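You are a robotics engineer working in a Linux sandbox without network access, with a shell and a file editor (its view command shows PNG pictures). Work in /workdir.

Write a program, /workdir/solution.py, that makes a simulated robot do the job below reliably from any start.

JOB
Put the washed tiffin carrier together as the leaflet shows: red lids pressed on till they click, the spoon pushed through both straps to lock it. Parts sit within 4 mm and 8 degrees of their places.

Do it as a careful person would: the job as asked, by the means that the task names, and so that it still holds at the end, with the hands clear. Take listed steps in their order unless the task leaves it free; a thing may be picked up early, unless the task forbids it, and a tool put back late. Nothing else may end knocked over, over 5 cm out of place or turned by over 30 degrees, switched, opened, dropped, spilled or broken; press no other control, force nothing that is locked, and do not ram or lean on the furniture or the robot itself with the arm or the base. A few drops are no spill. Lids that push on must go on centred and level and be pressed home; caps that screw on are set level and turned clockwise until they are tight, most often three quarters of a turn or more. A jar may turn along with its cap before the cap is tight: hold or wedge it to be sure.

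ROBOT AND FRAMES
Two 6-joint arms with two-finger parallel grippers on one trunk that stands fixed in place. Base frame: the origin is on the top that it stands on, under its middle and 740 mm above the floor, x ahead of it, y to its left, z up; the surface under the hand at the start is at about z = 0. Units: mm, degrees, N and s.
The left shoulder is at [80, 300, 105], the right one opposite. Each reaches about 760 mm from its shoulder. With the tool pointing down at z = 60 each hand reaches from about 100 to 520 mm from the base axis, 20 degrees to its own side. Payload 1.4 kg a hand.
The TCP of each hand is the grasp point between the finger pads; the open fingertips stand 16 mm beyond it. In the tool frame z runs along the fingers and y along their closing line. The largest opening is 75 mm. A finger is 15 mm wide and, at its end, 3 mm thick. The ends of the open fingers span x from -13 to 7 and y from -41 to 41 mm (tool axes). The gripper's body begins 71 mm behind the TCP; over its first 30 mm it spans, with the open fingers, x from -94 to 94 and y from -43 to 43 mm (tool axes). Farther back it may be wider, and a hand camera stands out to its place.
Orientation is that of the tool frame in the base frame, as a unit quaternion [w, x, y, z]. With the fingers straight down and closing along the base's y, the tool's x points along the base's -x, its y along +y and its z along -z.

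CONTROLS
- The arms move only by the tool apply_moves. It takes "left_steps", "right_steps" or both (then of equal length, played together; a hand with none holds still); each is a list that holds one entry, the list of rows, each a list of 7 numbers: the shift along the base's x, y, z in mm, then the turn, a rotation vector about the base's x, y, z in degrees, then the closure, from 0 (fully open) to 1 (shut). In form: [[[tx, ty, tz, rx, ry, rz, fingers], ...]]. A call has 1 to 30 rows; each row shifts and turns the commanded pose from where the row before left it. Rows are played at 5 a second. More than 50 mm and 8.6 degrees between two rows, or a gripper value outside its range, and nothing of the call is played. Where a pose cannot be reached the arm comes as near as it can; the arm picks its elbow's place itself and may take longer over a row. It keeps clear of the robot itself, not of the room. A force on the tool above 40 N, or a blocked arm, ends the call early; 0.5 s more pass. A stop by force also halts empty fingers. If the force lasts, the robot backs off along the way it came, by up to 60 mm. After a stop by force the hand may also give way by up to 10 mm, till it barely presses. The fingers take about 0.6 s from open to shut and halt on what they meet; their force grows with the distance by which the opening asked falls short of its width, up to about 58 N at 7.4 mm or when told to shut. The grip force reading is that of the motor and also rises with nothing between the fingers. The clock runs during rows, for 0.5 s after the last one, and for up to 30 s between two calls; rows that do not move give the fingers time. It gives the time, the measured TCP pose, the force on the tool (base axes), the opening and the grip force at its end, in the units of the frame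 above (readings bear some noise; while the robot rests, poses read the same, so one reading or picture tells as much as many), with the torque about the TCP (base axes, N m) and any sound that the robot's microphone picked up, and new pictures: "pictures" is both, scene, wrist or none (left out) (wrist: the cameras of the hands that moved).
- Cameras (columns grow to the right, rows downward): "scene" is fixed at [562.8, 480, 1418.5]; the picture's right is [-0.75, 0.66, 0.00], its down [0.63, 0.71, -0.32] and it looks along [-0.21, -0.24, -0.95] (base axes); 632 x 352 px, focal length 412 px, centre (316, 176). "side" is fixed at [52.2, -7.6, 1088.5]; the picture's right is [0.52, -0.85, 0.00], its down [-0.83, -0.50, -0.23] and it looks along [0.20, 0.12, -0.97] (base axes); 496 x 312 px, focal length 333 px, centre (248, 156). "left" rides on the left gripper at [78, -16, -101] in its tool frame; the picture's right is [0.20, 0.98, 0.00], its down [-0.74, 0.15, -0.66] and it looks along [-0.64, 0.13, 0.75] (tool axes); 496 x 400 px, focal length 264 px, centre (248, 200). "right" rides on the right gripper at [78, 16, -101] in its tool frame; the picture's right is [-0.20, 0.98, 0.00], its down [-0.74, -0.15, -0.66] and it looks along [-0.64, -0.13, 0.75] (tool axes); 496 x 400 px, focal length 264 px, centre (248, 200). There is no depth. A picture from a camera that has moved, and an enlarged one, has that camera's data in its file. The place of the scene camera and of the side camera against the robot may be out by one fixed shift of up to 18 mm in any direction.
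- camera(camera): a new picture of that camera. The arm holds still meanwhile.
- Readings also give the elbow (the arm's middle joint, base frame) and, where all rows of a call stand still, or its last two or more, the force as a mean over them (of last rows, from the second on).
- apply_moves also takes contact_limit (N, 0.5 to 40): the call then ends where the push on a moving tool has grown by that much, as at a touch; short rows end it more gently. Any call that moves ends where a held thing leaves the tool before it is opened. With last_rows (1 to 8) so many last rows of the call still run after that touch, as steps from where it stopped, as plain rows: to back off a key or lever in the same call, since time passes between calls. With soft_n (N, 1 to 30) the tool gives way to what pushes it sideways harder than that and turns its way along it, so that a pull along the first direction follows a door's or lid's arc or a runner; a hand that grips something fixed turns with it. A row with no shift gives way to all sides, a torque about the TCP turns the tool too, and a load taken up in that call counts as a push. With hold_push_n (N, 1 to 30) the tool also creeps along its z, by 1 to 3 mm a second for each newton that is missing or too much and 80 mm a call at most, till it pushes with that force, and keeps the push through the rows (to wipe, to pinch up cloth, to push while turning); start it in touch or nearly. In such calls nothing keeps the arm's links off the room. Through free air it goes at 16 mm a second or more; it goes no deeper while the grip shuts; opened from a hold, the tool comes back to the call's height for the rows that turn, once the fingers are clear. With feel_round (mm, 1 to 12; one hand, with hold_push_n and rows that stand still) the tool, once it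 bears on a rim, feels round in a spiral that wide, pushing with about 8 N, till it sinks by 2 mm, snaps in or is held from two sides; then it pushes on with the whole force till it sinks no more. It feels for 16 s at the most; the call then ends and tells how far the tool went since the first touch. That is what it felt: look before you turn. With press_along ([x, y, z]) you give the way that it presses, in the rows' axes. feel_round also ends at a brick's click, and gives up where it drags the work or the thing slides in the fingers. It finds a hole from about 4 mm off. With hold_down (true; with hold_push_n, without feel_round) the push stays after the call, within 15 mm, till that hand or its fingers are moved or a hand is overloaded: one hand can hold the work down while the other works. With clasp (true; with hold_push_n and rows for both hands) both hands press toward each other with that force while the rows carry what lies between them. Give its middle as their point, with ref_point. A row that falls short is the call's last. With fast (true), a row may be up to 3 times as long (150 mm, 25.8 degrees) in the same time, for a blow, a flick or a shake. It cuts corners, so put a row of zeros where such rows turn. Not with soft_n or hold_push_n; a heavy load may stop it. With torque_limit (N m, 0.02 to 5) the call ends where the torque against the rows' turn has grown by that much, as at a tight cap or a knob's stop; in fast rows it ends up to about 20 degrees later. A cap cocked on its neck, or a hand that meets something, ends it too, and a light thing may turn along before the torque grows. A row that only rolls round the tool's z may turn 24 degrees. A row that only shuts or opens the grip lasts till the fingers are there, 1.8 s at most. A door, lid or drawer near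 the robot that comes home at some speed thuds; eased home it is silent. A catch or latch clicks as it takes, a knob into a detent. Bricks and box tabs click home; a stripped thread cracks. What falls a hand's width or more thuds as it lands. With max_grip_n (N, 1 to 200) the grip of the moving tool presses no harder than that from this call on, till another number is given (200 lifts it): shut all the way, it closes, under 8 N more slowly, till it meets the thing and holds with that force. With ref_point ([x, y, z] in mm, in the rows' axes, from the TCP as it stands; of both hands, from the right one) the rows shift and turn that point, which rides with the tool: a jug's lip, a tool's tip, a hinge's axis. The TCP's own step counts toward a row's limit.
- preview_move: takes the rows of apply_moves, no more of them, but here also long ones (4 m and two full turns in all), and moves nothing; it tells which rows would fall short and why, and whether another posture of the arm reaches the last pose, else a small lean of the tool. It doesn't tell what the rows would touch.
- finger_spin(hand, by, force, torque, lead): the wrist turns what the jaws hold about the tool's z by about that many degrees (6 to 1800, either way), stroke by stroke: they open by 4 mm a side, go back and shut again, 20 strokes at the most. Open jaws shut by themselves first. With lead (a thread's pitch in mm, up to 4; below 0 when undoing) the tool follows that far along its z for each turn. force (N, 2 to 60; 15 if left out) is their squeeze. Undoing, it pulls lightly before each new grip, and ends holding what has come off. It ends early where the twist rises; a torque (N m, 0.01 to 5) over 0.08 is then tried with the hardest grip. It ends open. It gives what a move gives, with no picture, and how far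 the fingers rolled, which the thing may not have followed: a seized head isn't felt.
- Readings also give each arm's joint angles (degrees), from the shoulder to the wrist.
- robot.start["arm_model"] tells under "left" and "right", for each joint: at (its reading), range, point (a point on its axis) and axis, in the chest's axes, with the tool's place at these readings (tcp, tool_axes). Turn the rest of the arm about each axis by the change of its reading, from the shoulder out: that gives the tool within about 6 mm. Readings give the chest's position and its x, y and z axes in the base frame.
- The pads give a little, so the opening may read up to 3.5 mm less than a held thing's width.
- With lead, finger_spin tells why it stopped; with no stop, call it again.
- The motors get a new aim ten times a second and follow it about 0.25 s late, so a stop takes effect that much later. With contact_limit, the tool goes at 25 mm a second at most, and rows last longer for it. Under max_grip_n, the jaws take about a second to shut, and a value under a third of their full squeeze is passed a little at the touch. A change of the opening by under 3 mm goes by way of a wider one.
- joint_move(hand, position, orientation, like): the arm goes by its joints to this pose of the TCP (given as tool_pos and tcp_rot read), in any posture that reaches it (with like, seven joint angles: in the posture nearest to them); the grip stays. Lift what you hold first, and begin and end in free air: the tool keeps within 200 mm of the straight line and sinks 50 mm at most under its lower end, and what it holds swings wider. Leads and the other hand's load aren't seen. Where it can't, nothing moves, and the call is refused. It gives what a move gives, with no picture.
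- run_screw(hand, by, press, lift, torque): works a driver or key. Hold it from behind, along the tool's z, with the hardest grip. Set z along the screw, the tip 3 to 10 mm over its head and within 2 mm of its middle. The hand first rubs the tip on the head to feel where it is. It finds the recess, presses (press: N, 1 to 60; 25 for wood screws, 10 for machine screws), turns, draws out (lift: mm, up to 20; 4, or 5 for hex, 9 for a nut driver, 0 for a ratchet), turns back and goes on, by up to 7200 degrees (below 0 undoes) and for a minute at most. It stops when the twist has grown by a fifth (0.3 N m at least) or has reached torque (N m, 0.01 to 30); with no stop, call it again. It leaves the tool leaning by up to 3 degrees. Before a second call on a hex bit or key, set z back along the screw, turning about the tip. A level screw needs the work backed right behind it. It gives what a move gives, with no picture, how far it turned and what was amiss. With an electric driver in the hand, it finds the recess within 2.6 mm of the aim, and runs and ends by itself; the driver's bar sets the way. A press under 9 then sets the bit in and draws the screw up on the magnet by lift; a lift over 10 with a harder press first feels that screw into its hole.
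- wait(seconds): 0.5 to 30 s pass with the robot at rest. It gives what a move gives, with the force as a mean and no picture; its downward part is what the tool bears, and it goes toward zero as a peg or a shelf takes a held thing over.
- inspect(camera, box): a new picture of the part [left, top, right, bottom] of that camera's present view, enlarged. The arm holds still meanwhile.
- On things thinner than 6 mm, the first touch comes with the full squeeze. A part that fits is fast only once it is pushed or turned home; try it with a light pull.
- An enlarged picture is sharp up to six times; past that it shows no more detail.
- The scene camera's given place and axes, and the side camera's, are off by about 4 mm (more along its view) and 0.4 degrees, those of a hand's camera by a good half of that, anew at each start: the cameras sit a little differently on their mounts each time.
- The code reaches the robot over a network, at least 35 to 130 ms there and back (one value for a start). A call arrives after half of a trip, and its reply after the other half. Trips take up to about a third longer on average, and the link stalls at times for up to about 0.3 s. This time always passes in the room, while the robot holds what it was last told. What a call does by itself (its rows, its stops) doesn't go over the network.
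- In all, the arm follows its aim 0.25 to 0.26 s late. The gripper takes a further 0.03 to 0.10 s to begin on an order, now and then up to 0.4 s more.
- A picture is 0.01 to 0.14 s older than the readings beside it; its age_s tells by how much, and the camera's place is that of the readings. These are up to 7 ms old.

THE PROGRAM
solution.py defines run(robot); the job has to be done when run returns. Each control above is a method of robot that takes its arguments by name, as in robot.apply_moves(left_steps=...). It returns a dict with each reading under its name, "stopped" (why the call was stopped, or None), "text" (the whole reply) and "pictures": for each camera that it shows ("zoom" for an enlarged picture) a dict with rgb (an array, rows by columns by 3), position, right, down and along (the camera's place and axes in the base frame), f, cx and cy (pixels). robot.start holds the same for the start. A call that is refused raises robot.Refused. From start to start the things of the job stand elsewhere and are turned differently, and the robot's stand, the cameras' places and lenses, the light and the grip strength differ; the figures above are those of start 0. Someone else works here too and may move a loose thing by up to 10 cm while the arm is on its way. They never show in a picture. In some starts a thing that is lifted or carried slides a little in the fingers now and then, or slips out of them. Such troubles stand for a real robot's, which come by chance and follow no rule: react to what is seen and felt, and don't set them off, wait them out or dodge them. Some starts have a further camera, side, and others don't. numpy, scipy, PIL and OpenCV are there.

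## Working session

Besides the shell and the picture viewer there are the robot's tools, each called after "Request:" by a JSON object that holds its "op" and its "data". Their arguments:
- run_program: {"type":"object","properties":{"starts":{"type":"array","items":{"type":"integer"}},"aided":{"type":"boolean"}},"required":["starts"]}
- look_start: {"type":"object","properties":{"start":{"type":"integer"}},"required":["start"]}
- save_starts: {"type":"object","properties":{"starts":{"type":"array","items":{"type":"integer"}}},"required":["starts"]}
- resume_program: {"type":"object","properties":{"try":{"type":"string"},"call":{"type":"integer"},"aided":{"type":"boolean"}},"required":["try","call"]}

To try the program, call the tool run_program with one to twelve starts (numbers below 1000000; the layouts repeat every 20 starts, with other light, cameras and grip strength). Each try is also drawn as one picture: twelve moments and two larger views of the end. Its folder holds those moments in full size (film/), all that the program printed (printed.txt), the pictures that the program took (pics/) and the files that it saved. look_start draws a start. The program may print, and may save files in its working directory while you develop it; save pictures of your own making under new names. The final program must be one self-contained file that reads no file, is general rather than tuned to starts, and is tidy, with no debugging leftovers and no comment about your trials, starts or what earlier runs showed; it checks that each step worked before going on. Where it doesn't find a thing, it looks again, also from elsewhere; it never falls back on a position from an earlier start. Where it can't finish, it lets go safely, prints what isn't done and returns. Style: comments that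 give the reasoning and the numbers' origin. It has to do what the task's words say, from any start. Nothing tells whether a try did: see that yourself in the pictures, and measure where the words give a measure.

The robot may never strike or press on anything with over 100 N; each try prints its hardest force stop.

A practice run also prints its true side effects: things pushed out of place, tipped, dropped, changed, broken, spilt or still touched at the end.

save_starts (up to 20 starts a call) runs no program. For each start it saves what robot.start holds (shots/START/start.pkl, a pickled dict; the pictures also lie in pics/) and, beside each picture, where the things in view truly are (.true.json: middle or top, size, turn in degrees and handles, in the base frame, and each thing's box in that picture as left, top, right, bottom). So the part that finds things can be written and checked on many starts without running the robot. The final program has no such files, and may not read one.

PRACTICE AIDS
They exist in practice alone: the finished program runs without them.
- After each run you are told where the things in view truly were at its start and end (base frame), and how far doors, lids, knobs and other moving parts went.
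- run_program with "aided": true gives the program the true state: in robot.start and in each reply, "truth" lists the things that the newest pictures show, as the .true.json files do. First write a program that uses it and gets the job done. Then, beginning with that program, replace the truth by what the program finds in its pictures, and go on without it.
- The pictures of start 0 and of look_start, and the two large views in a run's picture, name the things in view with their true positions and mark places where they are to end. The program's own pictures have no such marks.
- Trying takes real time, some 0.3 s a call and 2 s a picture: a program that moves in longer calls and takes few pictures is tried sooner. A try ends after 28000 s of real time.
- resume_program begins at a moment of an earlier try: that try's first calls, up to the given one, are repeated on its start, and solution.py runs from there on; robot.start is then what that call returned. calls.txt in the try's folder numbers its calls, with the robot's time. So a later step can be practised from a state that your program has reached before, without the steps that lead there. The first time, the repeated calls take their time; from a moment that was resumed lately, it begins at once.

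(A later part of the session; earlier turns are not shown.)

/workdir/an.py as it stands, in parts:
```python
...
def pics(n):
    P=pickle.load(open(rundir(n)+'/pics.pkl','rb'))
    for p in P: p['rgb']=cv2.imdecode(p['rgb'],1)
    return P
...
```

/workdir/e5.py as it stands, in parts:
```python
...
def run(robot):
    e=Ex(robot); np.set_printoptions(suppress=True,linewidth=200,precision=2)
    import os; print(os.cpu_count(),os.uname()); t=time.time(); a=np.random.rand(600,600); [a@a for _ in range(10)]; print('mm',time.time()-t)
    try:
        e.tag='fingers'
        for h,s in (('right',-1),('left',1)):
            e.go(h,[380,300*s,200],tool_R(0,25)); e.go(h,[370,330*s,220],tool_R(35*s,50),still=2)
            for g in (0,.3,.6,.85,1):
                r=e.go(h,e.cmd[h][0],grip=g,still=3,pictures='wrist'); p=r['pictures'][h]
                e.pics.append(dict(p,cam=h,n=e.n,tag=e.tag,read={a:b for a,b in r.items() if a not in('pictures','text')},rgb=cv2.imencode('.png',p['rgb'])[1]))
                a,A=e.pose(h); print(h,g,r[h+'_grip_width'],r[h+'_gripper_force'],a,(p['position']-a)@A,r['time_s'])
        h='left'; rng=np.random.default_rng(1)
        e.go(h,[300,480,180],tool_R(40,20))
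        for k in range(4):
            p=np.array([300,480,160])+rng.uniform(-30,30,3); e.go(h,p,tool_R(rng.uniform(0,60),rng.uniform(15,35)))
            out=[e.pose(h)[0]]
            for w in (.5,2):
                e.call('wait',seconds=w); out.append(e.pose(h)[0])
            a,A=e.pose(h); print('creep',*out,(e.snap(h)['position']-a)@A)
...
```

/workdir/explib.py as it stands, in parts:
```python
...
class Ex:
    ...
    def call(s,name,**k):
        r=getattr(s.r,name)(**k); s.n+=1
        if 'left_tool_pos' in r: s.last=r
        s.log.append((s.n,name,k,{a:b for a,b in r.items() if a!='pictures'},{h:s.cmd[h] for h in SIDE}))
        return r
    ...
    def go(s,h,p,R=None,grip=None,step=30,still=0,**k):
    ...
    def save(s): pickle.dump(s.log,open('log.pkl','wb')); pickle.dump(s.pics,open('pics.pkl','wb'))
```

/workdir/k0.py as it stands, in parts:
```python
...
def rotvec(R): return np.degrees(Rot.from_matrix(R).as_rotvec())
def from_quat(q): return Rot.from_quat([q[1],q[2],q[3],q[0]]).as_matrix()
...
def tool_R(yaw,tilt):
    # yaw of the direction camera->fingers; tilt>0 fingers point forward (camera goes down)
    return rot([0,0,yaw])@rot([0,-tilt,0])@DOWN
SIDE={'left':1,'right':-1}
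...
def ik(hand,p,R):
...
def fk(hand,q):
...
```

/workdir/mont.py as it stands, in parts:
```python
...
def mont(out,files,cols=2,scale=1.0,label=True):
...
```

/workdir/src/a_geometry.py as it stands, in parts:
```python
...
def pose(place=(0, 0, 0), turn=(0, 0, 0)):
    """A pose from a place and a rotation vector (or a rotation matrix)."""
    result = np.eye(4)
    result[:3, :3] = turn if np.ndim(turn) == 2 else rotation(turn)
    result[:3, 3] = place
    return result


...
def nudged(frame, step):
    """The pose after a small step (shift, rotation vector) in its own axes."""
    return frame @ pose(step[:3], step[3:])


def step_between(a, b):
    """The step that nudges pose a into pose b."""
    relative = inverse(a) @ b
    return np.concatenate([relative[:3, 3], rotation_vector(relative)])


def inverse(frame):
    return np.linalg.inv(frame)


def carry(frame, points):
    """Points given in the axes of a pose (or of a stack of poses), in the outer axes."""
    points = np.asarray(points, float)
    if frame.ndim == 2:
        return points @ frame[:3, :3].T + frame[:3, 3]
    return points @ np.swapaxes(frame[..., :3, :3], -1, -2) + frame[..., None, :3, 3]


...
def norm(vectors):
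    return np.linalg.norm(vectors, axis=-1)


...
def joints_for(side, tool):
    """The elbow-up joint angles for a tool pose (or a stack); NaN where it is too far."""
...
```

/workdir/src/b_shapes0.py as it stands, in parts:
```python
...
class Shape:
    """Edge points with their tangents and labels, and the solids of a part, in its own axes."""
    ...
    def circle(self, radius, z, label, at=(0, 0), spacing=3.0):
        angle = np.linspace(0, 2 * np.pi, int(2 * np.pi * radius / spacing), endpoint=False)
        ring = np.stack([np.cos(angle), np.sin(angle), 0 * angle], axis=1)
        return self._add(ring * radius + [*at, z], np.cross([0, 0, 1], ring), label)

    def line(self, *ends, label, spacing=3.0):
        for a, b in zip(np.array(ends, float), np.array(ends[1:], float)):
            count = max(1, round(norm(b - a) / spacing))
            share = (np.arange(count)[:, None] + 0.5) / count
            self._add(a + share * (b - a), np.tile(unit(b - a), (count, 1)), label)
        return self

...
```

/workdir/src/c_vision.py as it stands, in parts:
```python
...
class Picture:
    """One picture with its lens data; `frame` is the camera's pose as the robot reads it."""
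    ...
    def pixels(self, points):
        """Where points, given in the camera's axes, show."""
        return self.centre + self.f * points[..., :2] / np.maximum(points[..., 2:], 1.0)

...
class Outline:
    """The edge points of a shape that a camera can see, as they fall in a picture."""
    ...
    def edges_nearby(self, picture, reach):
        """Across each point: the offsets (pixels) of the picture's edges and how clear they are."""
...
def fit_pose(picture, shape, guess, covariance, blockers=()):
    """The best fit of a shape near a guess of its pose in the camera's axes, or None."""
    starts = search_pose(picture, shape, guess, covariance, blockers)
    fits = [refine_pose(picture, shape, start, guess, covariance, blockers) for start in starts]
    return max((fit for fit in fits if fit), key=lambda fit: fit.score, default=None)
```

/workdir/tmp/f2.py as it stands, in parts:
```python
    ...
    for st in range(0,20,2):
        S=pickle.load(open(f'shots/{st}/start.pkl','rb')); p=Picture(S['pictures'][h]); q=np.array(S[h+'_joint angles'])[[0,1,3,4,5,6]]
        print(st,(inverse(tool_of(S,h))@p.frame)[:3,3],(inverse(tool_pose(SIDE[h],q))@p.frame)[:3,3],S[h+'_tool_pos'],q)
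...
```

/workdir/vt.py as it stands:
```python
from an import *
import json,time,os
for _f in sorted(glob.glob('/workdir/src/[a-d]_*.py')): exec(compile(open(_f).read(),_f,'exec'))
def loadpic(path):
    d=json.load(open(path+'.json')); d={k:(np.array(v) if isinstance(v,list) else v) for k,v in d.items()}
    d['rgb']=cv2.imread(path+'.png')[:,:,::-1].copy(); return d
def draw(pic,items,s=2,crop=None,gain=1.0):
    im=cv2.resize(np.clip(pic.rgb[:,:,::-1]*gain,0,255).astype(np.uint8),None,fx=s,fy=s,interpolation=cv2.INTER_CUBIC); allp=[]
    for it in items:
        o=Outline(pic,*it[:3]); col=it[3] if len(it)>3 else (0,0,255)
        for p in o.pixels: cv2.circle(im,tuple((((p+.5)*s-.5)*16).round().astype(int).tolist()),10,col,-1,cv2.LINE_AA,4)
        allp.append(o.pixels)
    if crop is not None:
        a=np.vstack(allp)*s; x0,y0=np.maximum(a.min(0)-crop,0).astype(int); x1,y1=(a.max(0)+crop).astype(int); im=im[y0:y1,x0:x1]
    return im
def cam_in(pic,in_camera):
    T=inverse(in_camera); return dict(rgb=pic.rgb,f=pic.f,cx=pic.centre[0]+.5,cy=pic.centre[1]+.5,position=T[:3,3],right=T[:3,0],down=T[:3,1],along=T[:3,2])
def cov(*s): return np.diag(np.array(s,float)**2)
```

View /workdir/tmp/a.png

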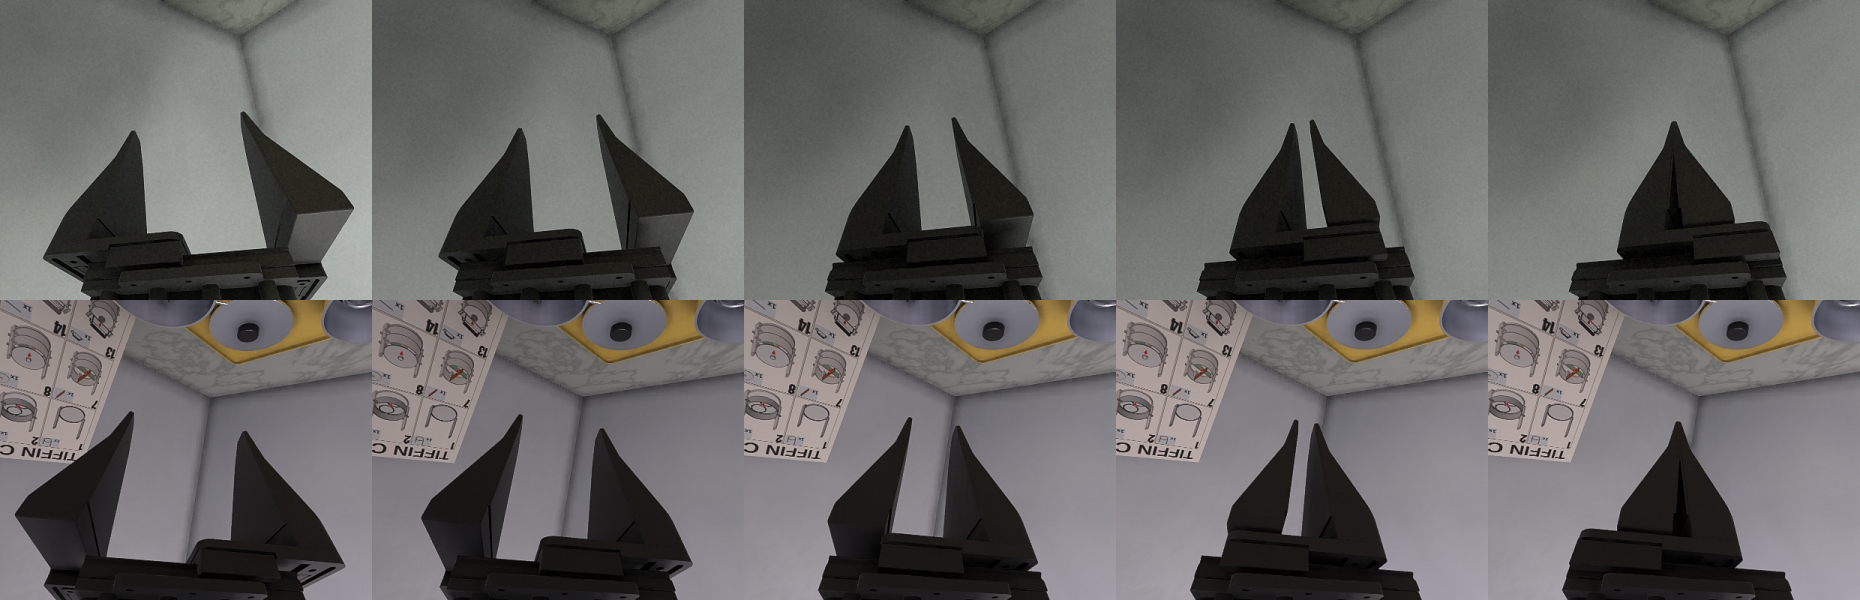

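```bash
cd /workdir && cat > tmp/f4.py <<'EOF'
import sys; sys.path.insert(0,'/workdir')
from meas import *
P=pics((7,13)); ims=[]
for i in (5,7,9):
    im=(255*np.clip(P[i]['rgb'][130:400,:,::-1]/255*2.2,0,1)**.8).astype(np.uint8)
    im=cv2.resize(im,None,fx=3,fy=3,interpolation=cv2.INTER_CUBIC)
    for x in range(0,496,20): cv2.line(im,(x*3+1,0),(x*3+1,8),(0,0,255)); cv2.putText(im,str(x),(x*3,20),0,.4,(0,0,255))
    for y in range(140,400,20): cv2.line(im,(0,(y-130)*3+1),(8,(y-130)*3+1),(0,0,255)); cv2.putText(im,str(y),(10,(y-130)*3+4),0,.4,(0,0,255))
    ims.append(im)
cv2.imwrite('tmp/a.png',np.vstack(ims[:2]))
EOF
python3 tmp/f4.py
```

```text
(no output)
```

View /workdir/tmp/a.png

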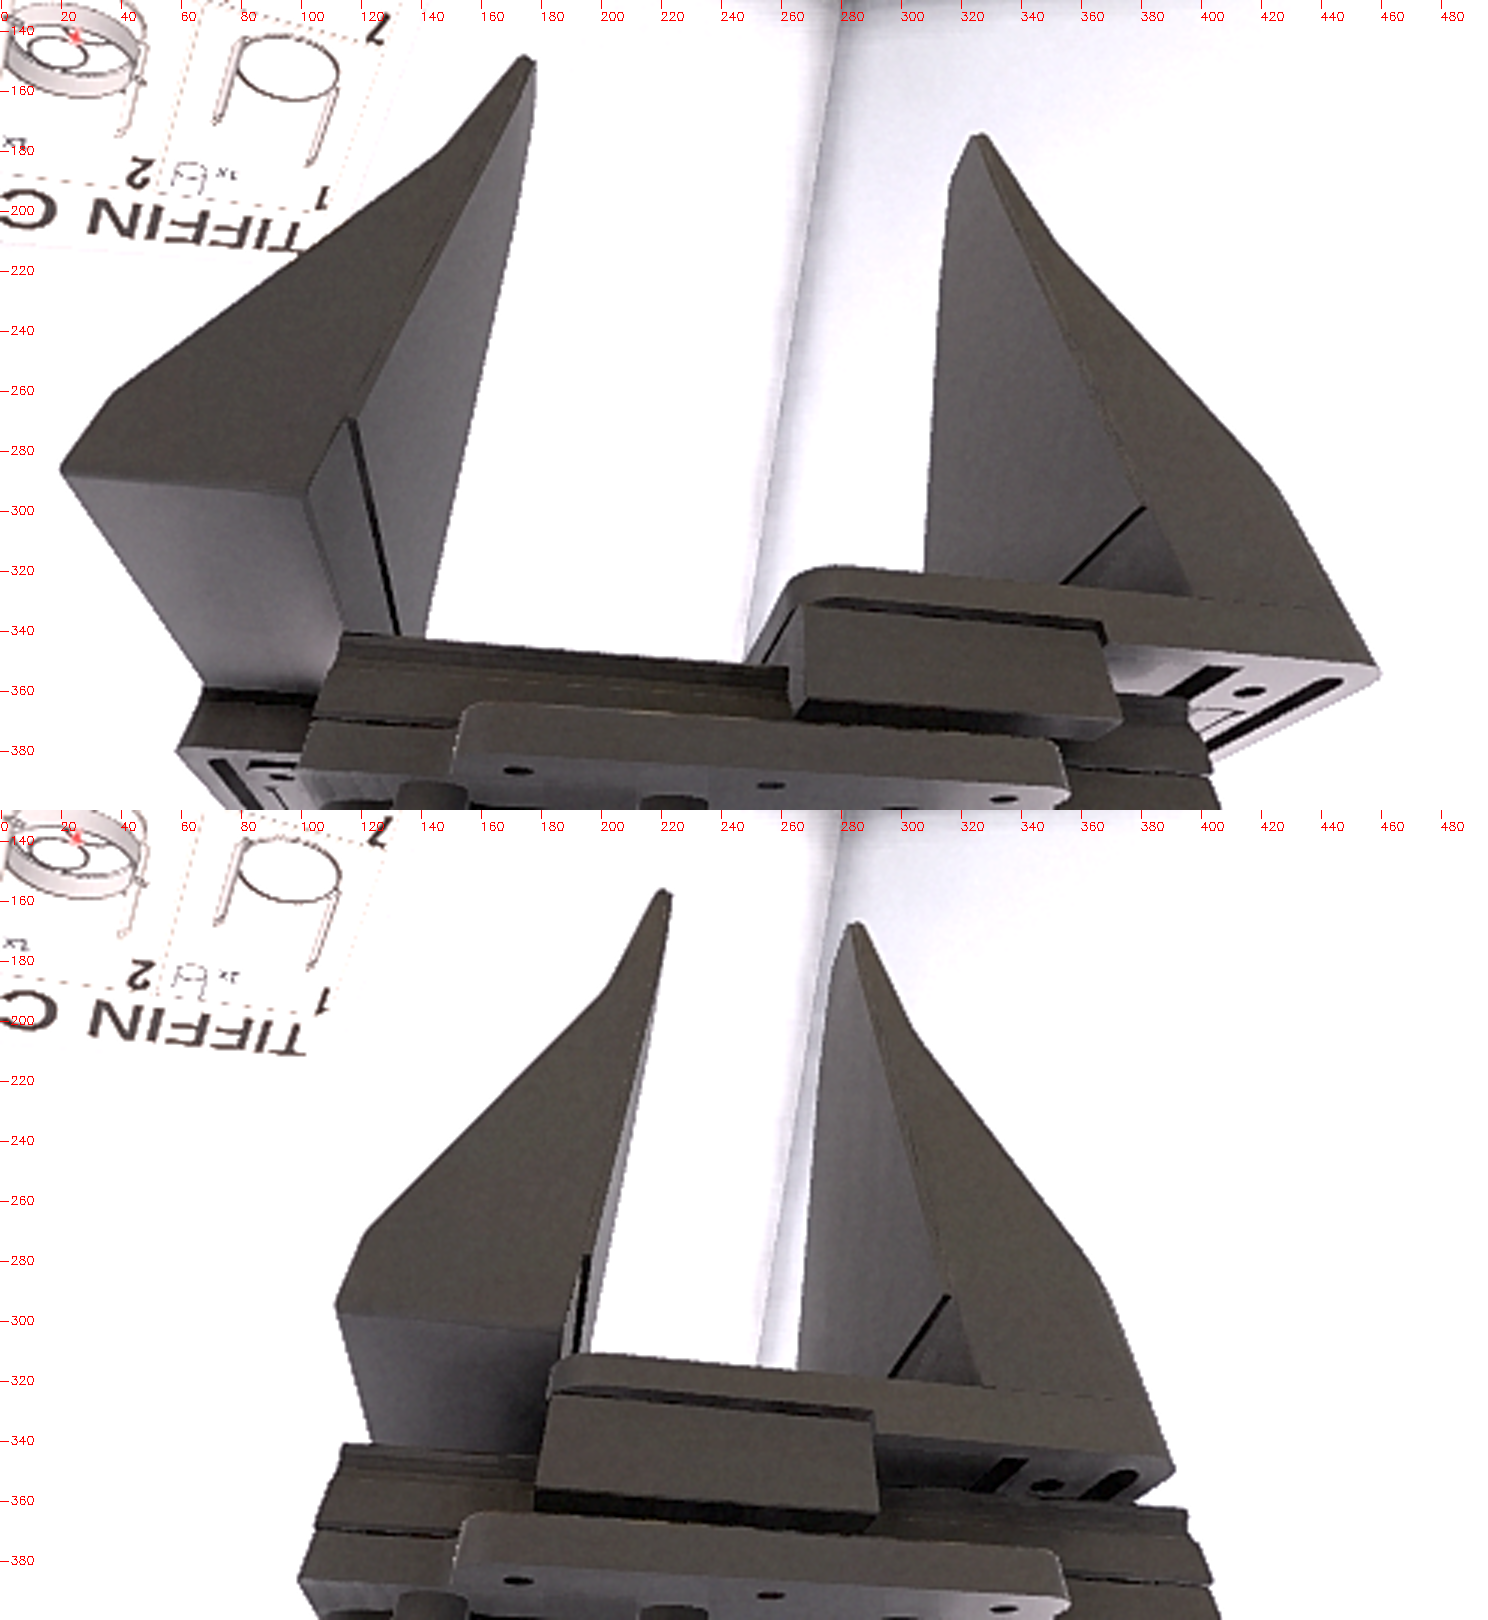

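```bash
cd /workdir && cat > tmp/f5.py <<'EOF'
import sys; sys.path.insert(0,'/workdir')
from meas import *
def mount(s):
    R=np.array([[.2031*s,-.7384,-.6431],[.9792,.1534*s,.133*s],[0,-.6567,.7542]])
    return pose((78,-16.3*s,-101),Rotation.from_matrix(R).as_matrix())
P=[Picture(p) for p in pics((7,13))]; pic=P[5]; M=inverse(mount(1))
px=lambda X,Y:np.array([(X+.5)/3-.5,(Y+.5)/3-.5+130])
D={'A':(-1,[((536,62),(672,85)),((522,55),(660,80)),((440,153),(605,180)),((114,393),(366,422)),((60,468),(335,497))]),
   'B':(1,[((970,136),(848,115)),((985,134),(860,113)),((1060,248),(915,223)),((1275,483),(1101,468)),((1381,672),(1176,660)),((830,566),(585,543)),((950,188),(833,165))])}
for k,(s,L) in D.items():
    for a,b in L:
        r=least_squares(lambda X:np.r_[pic.pixels(carry(M,X+[0,s*37.5,0]))-px(*a),pic.pixels(carry(M,X+[0,s*15,0]))-px(*b)],[0,0,0.]); print(k,r.x,round(r.cost,1))
for s,L in ((-1,[(535,100),(500,260),(425,636)]),(1,[(950,188),(940,290),(930,430),(924,572)])):
    for a in L:
        r=least_squares(lambda X:pic.pixels(carry(M,np.array([X[0],s*37.5,X[1]])))-px(*a),[0,0.]); print(s,r.x)
EOF
python3 tmp/f5.py
```

```text
A [ 5.31  1.47 13.11] 0.0
A [ 6.65 -0.64 12.12] 0.0
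A [  5.6   -6.15 -14.32] 0.0
A [  6.02 -23.72 -56.59] 0.0
A [  6.02 -23.7  -64.36] 0.1
B [ 5.28  2.3  13.67] 0.0
B [ 7.86  3.37 10.97] 0.0
B [  8.35   8.22 -16.62] 0.1
B [  5.67  25.91 -51.3 ] 1.0
B [  5.79  26.07 -71.83] 0.9
B [  8.17 -31.17 -67.4 ] 0.0
B [-5.17  2.39 12.16] 0.3
-1 [-8.63 22.12]
-1 [-23.11  -5.28]
-1 [-55.84 -53.18]
1 [-1.87  7.15]
1 [-13.78  -6.49]
1 [-28.06 -25.28]
1 [-39.96 -43.69]
```

```bash
cd /workdir && cat > tmp/f6.py <<'EOF'
exec(open('/workdir/tmp/f5.py').read().split('P=[Picture')[0])
from scipy.spatial import cKDTree
def L(s,pts,n,label):
    for a,b,k in zip(pts,pts[1:],n): s.line(a,b,label=label,spacing=norm(np.subtract(a,b))/k)
def make(p,w):
    S=Shape()
    for s,k in ((-1,'a'),(1,'b')):
        f=lambda x,t,z:(x,s*(w/2+t),z)
        L(S,[f(p['x0'],0,p['z0']),f(p['x0'],p['t0'],p['z0'])],[2],'tip')
        L(S,[f(p['x0'],p['t0'],p['z0']),f(p['x1'],p['t1'],p['z1']),f(p['x2'+k],p['t2'+k],p['z2'+k])],[10,16],'out')
        L(S,[f(p['x2'+k],p['t2'+k],p['z2'+k]-2),f(p['x3'+k],p['t3'+k],-64 if k=='a' else -71)],[4 if k=='a' else 8],'out')
        if s*(w/2)*s>25 or (s==1 and w>8):
            L(S,[f(p['x0']-1,0,p['z0']),f(p['qx1'],0,p['qz1']),f(p['qx2'],0,-4),f(p['qx3'],0,-22),f(p['qx4'],0,-36)],[4,5,7,5],'in')
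    if w>70:
        L(S,[(p['cx'],w/2-30,p['cz']),(p['cx'],w/2-18,p['cz'])],[8],'car')
        L(S,[(p['rx'],-22,p['rz']),(p['rx'],-4,p['rz'])],[8],'rail')
    return S
p=dict(x0=6.5,z0=13.5,t0=2,x1=7,t1=7.2,z1=-15.5,x2a=6,t2a=25.4,z2a=-56.6,x3a=6,t3a=25.4,x2b=6,t2b=24.2,z2b=-52,x3b=6,t3b=24.2,qx1=-5,qz1=12,qx2=-17,qx3=-31,qx4=-41,cx=8,cz=-67.4,rx=-5,rz=-70)
def flip(d,h): return Picture(dict(d,rgb=d['rgb'][:,::-1]) if h=='right' else d)
views={}
for st in range(20):
    S=pickle.load(open(f'shots/{st}/start.pkl','rb'))
    for h in ('left','right'): views[st,h]=[inverse(mount(1)),[(flip(S['pictures'][h],h),75.)]]
for st in (13,6):
    for d in pics((7,st))[:10]: views[st,d['cam']][1].append((flip(d,d['cam']),d['read'][d['cam']+'_grip_width']))
M0=inverse(mount(1)); SG=np.array([2.5,2.5,2.5,.35,.35,.35])
# mount error is about the camera's own origin
B=np.stack([step_between(M0,inverse(nudged(mount(1),e*1e-3)))/1e-3 for e in np.eye(6)],1); C0=B@np.diag(SG**2)@B.T
for k,v in views.items():
    f=fit_pose(v[1][0][0],make(p,75),M0,C0); v[0]=f.in_camera
names=list(p); n=len(names); p0=dict(p); V=len(views)
for sigma in (3,2,2,1.5,1,1,.7,.7,.7,.7):
    H=np.zeros((n+6*V,)*2); g=np.zeros(n+6*V); cache={}; sup=[]
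    for vi,(T,ps) in enumerate(views.values()):
        sl=slice(n+6*vi,n+6*vi+6)
        for pic,w in ps:
            if w not in cache:
                sh=make(p,w); cache[w]=sh,[(make(dict(p,**{k:p[k]+1e-3}),w).points-sh.points)/1e-3 for k in names],cKDTree(sh.points)
            sh,D,tree=cache[w]; o=Outline(pic,sh,T); idx=tree.query(o.points)[1]
            J=np.zeros((o.count,n+6*V)); J[:,sl]=o.across
            for j in range(n): J[:,j]=(o.across[:,:3]*D[j][idx]).sum(1)
            off,cl=o.edges_nearby(pic,3*sigma+1); l=cl*np.exp(-.5*(off/sigma)**2); l/=l.sum(1,keepdims=True)+.12
            wt=l.sum(1); H+=4*(J.T*wt)@J; g+=4*J.T@(l*off).sum(1); sup.append(wt.mean())
        H[sl,sl]+=np.linalg.inv(C0); g[sl]-=np.linalg.inv(C0)@step_between(M0,T)
    H[:n,:n]+=np.eye(n)/9; g[:n]-=np.array([p[k]-p0[k] for k in names])/9
    d=np.linalg.solve(H,g)
    for j,k in enumerate(names): p[k]+=d[j]
    for vi,v in enumerate(views.values()): v[0]=nudged(v[0],d[n+6*vi:n+6*vi+6])
C=np.linalg.inv(H)
print({k:(round(float(p[k]),2),round(float(np.sqrt(C[j,j])),2)) for j,k in enumerate(names)},np.mean(sup),np.min(sup))
E=np.array([step_between(mount(1),inverse(v[0])) for v in views.values()]); print(E[::2].mean(0),E[1::2].mean(0),E.std(0)); print(E[26:28],E[12:14])
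print('tcp sd',np.sqrt(np.diag(C)[n:n+6]))
T,ps=views[13,'left']; ims=[draw(pic,[(make(p,w),T)],2,gain=1.8)[260:] for pic,w in ps[1::2]]; T,ps=views[5,'right']; ims+=[draw(pic,[(make(p,w),T)],2,gain=1.3)[260:] for pic,w in ps]
mont('tmp/a.png',ims,2,.95)
EOF
python3 tmp/f6.py
```

```text
{'x0': (5.69, 0.38), 'z0': (12.96, 0.34), 't0': (2.54, 0.03), 'x1': (7.52, 0.37), 't1': (6.44, 0.04), 'z1': (-16.03, 0.35), 'x2a': (5.12, 0.38), 't2a': (24.81, 0.07), 'z2a': (-55.71, 0.34), 'x3a': (5.96, 0.39), 't3a': (24.31, 0.09), 'x2b': (6.26, 0.38), 't2b': (23.0, 0.11), 'z2b': (-50.59, 0.35), 'x3b': (4.1, 0.39), 't3b': (25.42, 0.16), 'qx1': (-5.32, 0.39), 'qz1': (13.61, 0.34), 'qx2': (-19.9, 0.43), 'qx3': (-31.36, 0.42), 'qx4': (-40.9, 0.43), 'cx': (10.4, 0.77), 'cz': (-70.36, 0.46), 'rx': (1.11, 0.8), 'rz': (-73.04, 0.43)} 0.8264583299738809 0.4710092940806141
[ 0.57  0.44  0.14  0.05 -0.18 -0.31] [ 1.25  0.83 -0.91  0.04 -0.18 -0.28] [1.41 1.32 2.79 0.17 0.18 0.15]
[[-0.04  0.12  1.62  0.02 -0.72  0.02]
 [ 2.76  0.85 -3.04  0.01 -0.62 -0.1 ]] [[ 0.85  0.01 -1.79 -0.01 -0.51 -0.31]
 [ 3.16  1.09 -4.56  0.12 -0.35  0.  ]]
tcp sd [0.38 0.08 0.34 0.09 0.09 0.16]
```

View /workdir/tmp/a.png

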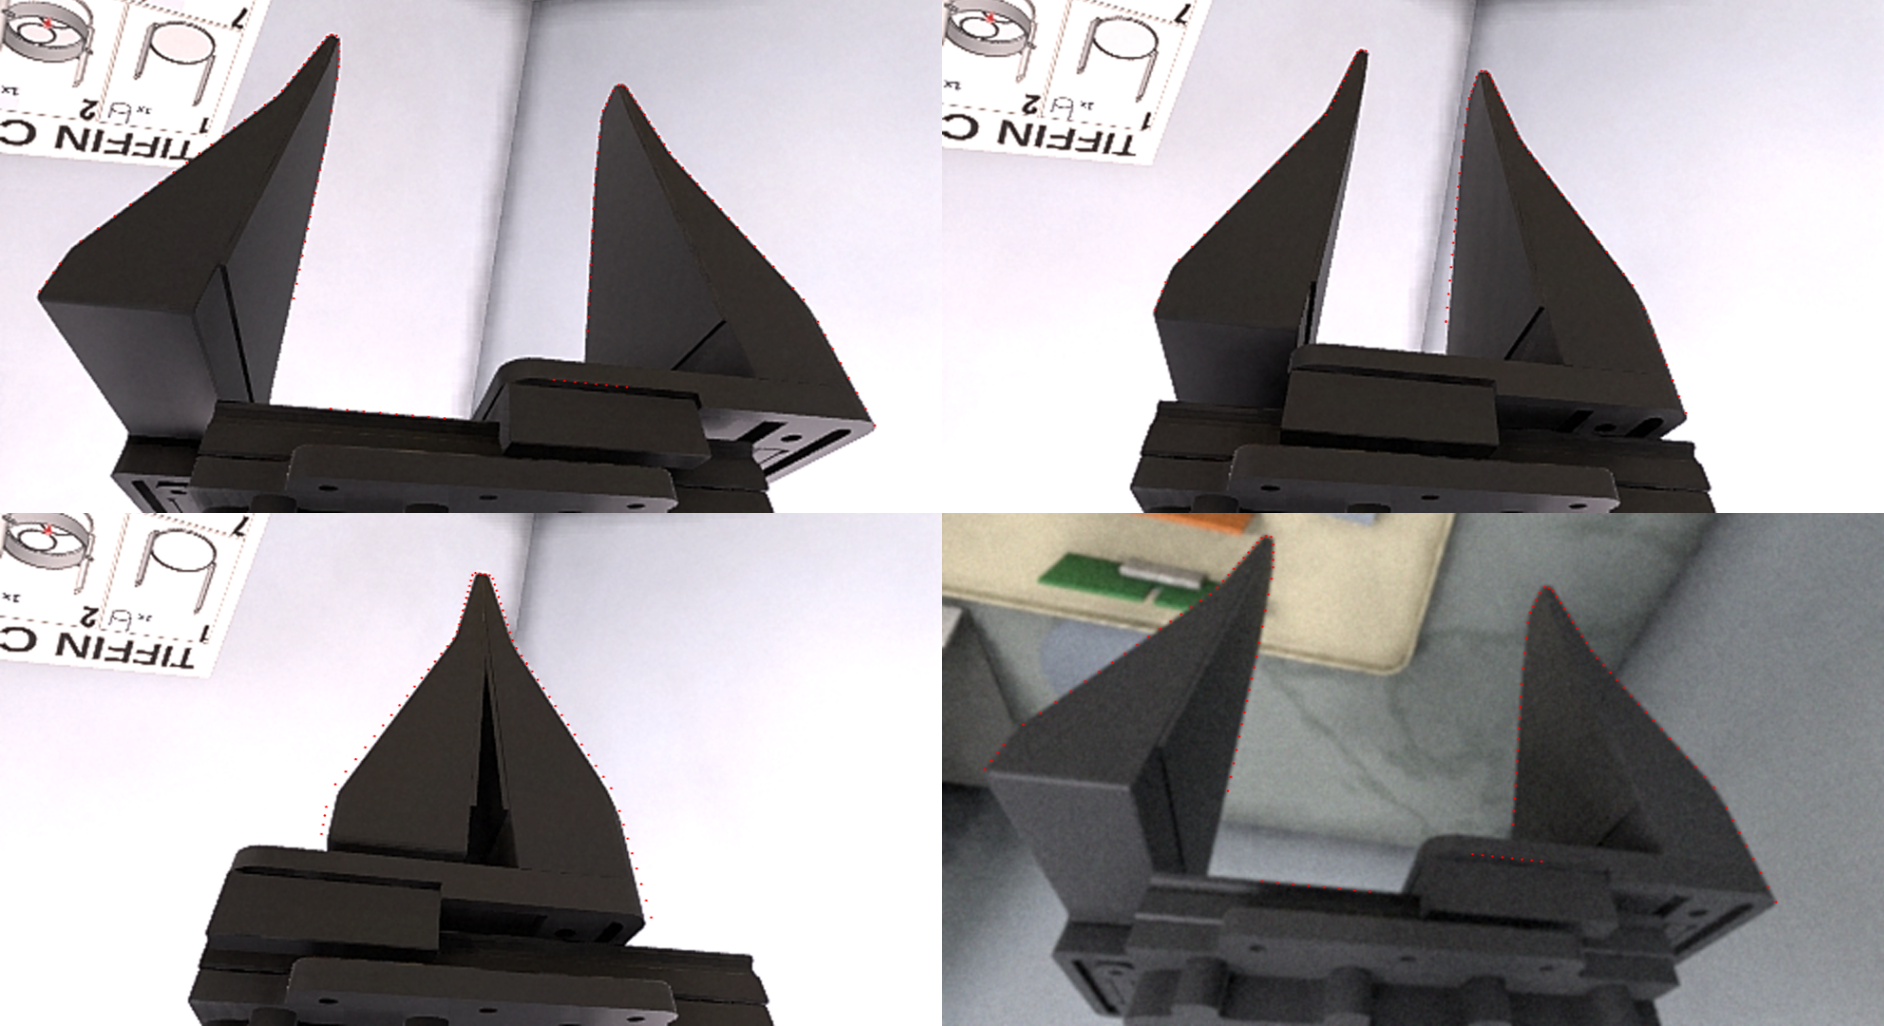

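```bash
cd /workdir && python3 - <<'EOF'
s=open('tmp/f6.py').read()
s=s.replace("f(p['qx2'],0,-4),f(p['qx3'],0,-22),f(p['qx4'],0,-36)]","f(p['qx2'],p['qt2'],-4),f(p['qx3'],p['qt3'],-22),f(p['qx4'],p['qt4'],-36)]")
s=s.replace("cx=8,cz=-67.4,rx=-5,rz=-70)","cx=8,cz=-65.5,rx=1,rz=-73,qt2=.5,qt3=1,qt4=1.5)")
s=s.replace("for d in pics((7,st))[:10]: views","for d in [pics((7,st))[i] for i in (0,1,2,3,5,6,7,8)]: views")
s=s.replace("np.eye(n)/9; g[:n]-=np.array([p[k]-p0[k] for k in names])/9","np.eye(n)/4")
s=s.replace("(3,2,2,1.5,1,1,.7,.7,.7,.7)","(2,2,1.5,1,1)+(.7,)*14").replace("ps[1::2]","[ps[i] for i in (1,3,4)]")
s=s.replace("SG=np.array([2.5,2.5,2.5,.35,.35,.35])","SG=np.array([1.5,1.5,3,.25,.25,.25])")
open('tmp/f6.py','w').write(s)
EOF
python3 tmp/f6.py
```

```text
{'x0': (5.99, 0.29), 'z0': (12.92, 0.29), 't0': (2.72, 0.03), 'x1': (6.22, 0.29), 't1': (7.46, 0.05), 'z1': (-14.07, 0.3), 'x2a': (5.99, 0.3), 't2a': (25.26, 0.07), 'z2a': (-55.86, 0.29), 'x3a': (6.14, 0.32), 't3a': (25.2, 0.1), 'x2b': (5.58, 0.31), 't2b': (23.61, 0.13), 'z2b': (-50.76, 0.3), 'x3b': (4.62, 0.32), 't3b': (24.64, 0.16), 'qx1': (-5.13, 0.33), 'qz1': (12.84, 0.29), 'qx2': (-19.98, 0.47), 'qx3': (-36.68, 0.49), 'qx4': (-49.37, 0.52), 'cx': (18.78, 0.71), 'cz': (-71.66, 0.43), 'rx': (11.9, 0.68), 'rz': (-76.92, 0.36), 'qt2': (0.16, 0.05), 'qt3': (1.43, 0.05), 'qt4': (2.26, 0.07)} 0.8511873773601123 0.744591993341913
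[ 0.06  0.01 -0.42 -0.05  0.01  0.06] [ 0.72  0.62 -1.69 -0.02  0.02  0.08] [1.27 1.33 2.77 0.14 0.13 0.14]
[[-0.92 -0.32  0.99 -0.07 -0.37  0.31]
 [ 1.78  0.84 -4.12  0.07 -0.22  0.22]] [[-0.09 -0.58 -2.28 -0.13 -0.15 -0.03]
 [ 2.19  0.26 -4.86 -0.09  0.04  0.28]]
tcp sd [0.29 0.07 0.28 0.07 0.08 0.13]
```

```bash
cd /workdir
cat > e6.py <<'EOF'
def run(robot):
    e=Ex(robot); rng=np.random.default_rng(int(robot.start['pictures']['scene']['f']))
    home={'left':(np.array([330,380,150.]),tool_R(-30,20)),'right':(np.array([330,-200,150.]),tool_R(40,20))}
    def both(path,still,tag):
        steps={}
        for h in SIDE:
            rows=[]; prev=e.cmd[h]
            for P in path[h]: rows.append([*(P[0]-prev[0]).tolist(),*rotvec(P[1]@prev[1].T).tolist(),0]); prev=P
            e.cmd[h]=prev; steps[h+'_steps']=[rows+[[0]*7]*still]
        e.call('apply_moves',**steps); e.log[-1][3]['tag']=tag
    try:
        for h in SIDE: e.go(h,e.cmd[h][0]*[1,1,0]+[0,0,150]); e.go(h,*home[h])
        q0={h:ik(h,*home[h]) for h in SIDE}; amp=np.array([.35,.5,.5,.9,.6,1.])
        for k in range(70):
            both({h:[fk(h,q0[h]+amp*rng.uniform(-1,1,6))] for h in SIDE},k%2*3,f'step{k%2*3}')
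            if k%7==0: e.call('wait',seconds=.5); e.log[-1][3]['tag']='wait'
        for k in range(6):
            both({h:[fk(h,q0[h]+2*amp*(-1)**k)] for h in SIDE},0,'kick'); both({h:[home[h]] for h in SIDE},1,'back')
            for n in (2,5,15): both({h:[] for h in SIDE},n,f'still{n}')
        for k in range(12):
            both({h:[fk(h,q0[h]+3*amp*rng.uniform(-1,1,6))] for h in SIDE},0,'kick')
            both({h:[fk(h,q0[h]+amp*(.7,1.)[k%2]*a) for a in (1,-.9,.75,-.6,.45,-.3,0)] for h in SIDE},0,f'dither{k%2}')
        for v in (1,3):
          for rep in range(2):
            both({h:[home[h]] for h in SIDE},0,'up')
            for k in range(6): both({h:[(home[h][0]-[0,0,k*6+j+v],home[h][1]) for j in range(0,6,v)] for h in SIDE},0,f'down{v}')
    finally: e.save()
EOF
cat k0.py explib.py e6.py > solution.py
```

```text
(no output)
```

Request:
{"op": "run_program", "data": {"starts": [2]}}

```text
start 2: the program ran to its end; ended at 222 s after 166 calls; force stops 0; side effects: none; picture: runs/008_start2/film.png
truly, at the start (base frame, mm): tiffin frame middle [350.0, 150.0, 92.0], turned -90.0 degrees; two-well tin middle [290.0, 330.0, 28.0], turned -50.0 degrees; pickle pot middle [483.0, 186.0, 15.0], turned -3.0 degrees; pickle pot middle [237.0, 120.0, 15.0], turned -42.0 degrees; two-well tin middle [290.0, 490.0, 28.0], turned -50.0 degrees; pickle pot middle [377.0, -380.0, 15.0], turned -59.0 degrees; pickle pot middle [127.0, -93.0, 15.0], turned 102.0 degrees; deep grooved tin middle [450.0, 330.0, 33.0], turned -50.0 degrees; long divider middle [495.0, -180.0, 18.0], turned -90.0 degrees; short divider middle [445.0, -180.0, 18.0], turned -90.0 degrees; flat inner lid middle [468.0, -25.0, 11.0], turned -90.0 degrees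; black-knobbed lid middle [450.0, 490.0, 15.0], turned -90.0 degrees; carrying handle middle [309.0, -263.0, 32.0], turned 21.0 degrees; locking spoon middle [235.0, -90.0, 14.0], turned -90.0 degrees; pickle pot lid middle [108.0, 79.0, 5.0], turned 47.0 degrees; pickle pot lid middle [340.0, 2.0, 9.0], turned 48.0 degrees
truly, at the end (base frame, mm): tiffin frame middle [350.0, 150.0, 92.0], turned -90.0 degrees; two-well tin middle [290.0, 330.0, 28.0], turned -50.0 degrees; pickle pot middle [483.0, 186.0, 15.0], turned -3.0 degrees; pickle pot middle [237.0, 120.0, 15.0], turned -42.0 degrees; two-well tin middle [290.0, 490.0, 28.0], turned -50.0 degrees; pickle pot middle [377.0, -380.0, 15.0], turned -59.0 degrees; pickle pot middle [127.0, -93.0, 15.0], turned 102.0 degrees; deep grooved tin middle [450.0, 330.0, 33.0], turned -50.0 degrees; long divider middle [495.0, -180.0, 18.0], turned -90.0 degrees; short divider middle [445.0, -180.0, 18.0], turned -90.0 degrees; flat inner lid middle [468.0, -25.0, 11.0], turned -90.0 degrees; black-knobbed lid middle [450.0, 490.0, 15.0], turned -90.0 degrees; carrying handle middle [309.0, -263.0, 32.0], turned 21.0 degrees; locking spoon middle [235.0, -90.0, 14.0], turned -90.0 degrees; pickle pot lid middle [108.0, 79.0, 5.0], turned 47.0 degrees; pickle pot lid middle [340.0, 2.0, 9.0], turned 48.0 degrees
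```

```bash
cd /workdir && cat > tmp/s1.py <<'EOF'
import sys; sys.path.insert(0,'/workdir')
from meas import *
L=log(8)
def tool_of(r,h): return pose(r[h+'_tool_pos'],from_quat(r[h+'_tcp_rot']))
from collections import defaultdict
img=np.full((600,1800,3),255,np.uint8)
for hi,h in enumerate(SIDE):
    E=defaultdict(list); prev=None; prevT=None; S=defaultdict(list)
    for n,name,k,r,cmd in L:
        T=tool_of(r,h); q=(joints_for(SIDE[h],T)+np.array(r[h+'_joint angles'])[[0,1,3,4,5,6]])/2; qc=joints_for(SIDE[h],pose(*cmd[h])); tag=r.get('tag')
        if tag:
            E[tag].append(np.r_[T[:3,3]-(cmd[h][0] if tag!='wait' else prevT[:3,3]),q-qc])
            if tag.startswith('step'):
                S[tag].append((qc-prev,q-prev))
                for j in range(6): cv2.circle(img,(int(150+300*j+(qc-prev)[j]*90),int(150+300*hi-(q-prev)[j]*90)),2,(0,0,255) if tag=='step0' else (255,0,0),-1)
        prev=q; prevT=T
    for t,v in E.items():
        v=np.array(v)
        if t not in('kick','up'): print(h,t,len(v),'mean',v.mean(0)[:3],'rms',np.sqrt((v**2).mean(0)),'sd',v.std(0)[:3])
    for j in range(6): cv2.line(img,(300*j,300*hi+300),(300*j+300,300*hi),(0,0,0)); cv2.line(img,(300*j,300*hi+150),(300*j+300,300*hi+150),(0,0,0))
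    if hi==0: print(np.array(E['down1'])[:,:3].T,np.array(E['down3'])[:,:3].T)
cv2.imwrite('tmp/a.png',img)
EOF
python3 tmp/s1.py
```

```text
left step0 35 mean [-0.41  0.57 -0.74] rms [1.74 1.26 1.11 0.15 0.21 0.18 0.43 0.35 0.43] sd [1.69 1.12 0.82]
left wait 10 mean [-0.02 -0.04  0.04] rms [0.17 0.11 0.13 0.13 0.16 0.14 0.39 0.34 0.22] sd [0.17 0.1  0.12]
left step3 35 mean [-0.35  0.58 -0.74] rms [1.56 1.12 1.04 0.16 0.27 0.23 0.41 0.32 0.51] sd [1.52 0.96 0.73]
left back 6 mean [-0.13 -0.12  0.62] rms [2.55 0.81 1.98 0.16 0.36 0.47 0.61 0.42 0.67] sd [2.54 0.8  1.88]
left still2 6 mean [-0.07 -0.23  0.57] rms [2.36 0.83 1.8  0.17 0.32 0.44 0.52 0.43 0.63] sd [2.36 0.79 1.71]
left still5 6 mean [-0.05 -0.22  0.62] rms [2.29 0.84 1.7  0.18 0.33 0.46 0.54 0.42 0.61] sd [2.29 0.81 1.58]
left still15 6 mean [ 0.05 -0.17  0.72] rms [2.16 0.77 1.58 0.19 0.34 0.47 0.56 0.43 0.61] sd [2.16 0.76 1.41]
left dither0 6 mean [0.23 0.93 0.37] rms [0.81 1.35 0.58 0.15 0.2  0.26 0.26 0.33 0.48] sd [0.77 0.98 0.45]
left dither1 6 mean [-0.3   0.38 -0.02] rms [0.73 1.   0.62 0.19 0.23 0.28 0.33 0.22 0.42] sd [0.66 0.93 0.62]
left down1 12 mean [-1.08 -0.04  0.97] rms [1.17 0.46 1.25 0.19 0.28 0.52 0.86 0.26 0.6 ] sd [0.45 0.45 0.79]
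left down3 12 mean [-1.97 -0.63  1.56] rms [2.09 0.76 1.65 0.16 0.11 0.51 1.05 0.26 0.4 ] sd [0.69 0.42 0.54]
[[-1.6 -1.7 -1.6 -1.2 -0.5 -1.  -0.5 -1.  -1.2 -1.3 -0.2 -1.1]
 [ 0.1  0.9  0.   0.2 -0.1  0.3 -0.6 -0.5 -0.3 -0.3  0.5 -0.7]
 [ 1.2  1.4  0.9  1.2  2.   1.6  0.4  0.2  0.   0.9  2.3 -0.5]] [[-1.1 -1.2 -2.4 -2.9 -1.4 -1.5 -3.1 -2.3 -2.8 -1.7 -2.1 -1.2]
 [-1.  -1.3 -1.  -1.  -0.7 -0.8 -0.1 -0.2  0.1 -0.2 -0.7 -0.7]
 [ 1.1  1.7  1.6  0.1  1.4  2.2  1.9  1.8  1.3  2.1  1.9  1.6]]
right step0 35 mean [-0.7  -0.78 -0.26] rms [2.07 1.25 1.23 0.21 0.24 0.27 0.45 0.26 0.42] sd [1.95 0.98 1.2 ]
right wait 10 mean [ 0.1   0.08 -0.01] rms [0.27 0.27 0.08 0.17 0.19 0.27 0.48 0.28 0.34] sd [0.25 0.26 0.08]
right step3 35 mean [-0.3  -0.44 -0.27] rms [1.41 1.16 0.89 0.21 0.17 0.24 0.44 0.3  0.37] sd [1.38 1.07 0.84]
right back 6 mean [-1.23 -0.78 -0.67] rms [2.87 1.35 2.05 0.16 0.32 0.37 0.57 0.43 0.63] sd [2.59 1.1  1.94]
right still2 6 mean [-1.28 -0.85 -0.63] rms [2.76 1.29 1.84 0.18 0.28 0.36 0.53 0.41 0.61] sd [2.45 0.97 1.73]
right still5 6 mean [-1.27 -0.82 -0.63] rms [2.67 1.28 1.72 0.17 0.26 0.34 0.52 0.4  0.58] sd [2.35 0.99 1.6 ]
right still15 6 mean [-1.22 -0.8  -0.5 ] rms [2.55 1.26 1.49 0.17 0.25 0.31 0.52 0.39 0.57] sd [2.24 0.98 1.41]
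right dither0 6 mean [-2.17 -0.53 -0.55] rms [2.62 0.85 0.66 0.13 0.3  0.39 0.43 0.18 0.32] sd [1.47 0.66 0.37]
right dither1 6 mean [-1.88 -0.28 -0.63] rms [2.05 0.64 0.85 0.12 0.33 0.49 0.43 0.12 0.31] sd [0.81 0.58 0.57]
right down1 12 mean [-3.34 -0.18 -0.5 ] rms [3.39 0.61 0.83 0.22 0.34 0.38 0.4  0.07 0.19] sd [0.57 0.58 0.67]
right down3 12 mean [-3.43 -0.24 -0.44] rms [3.47 0.69 0.98 0.23 0.32 0.36 0.48 0.07 0.19] sd [0.53 0.65 0.87]
```

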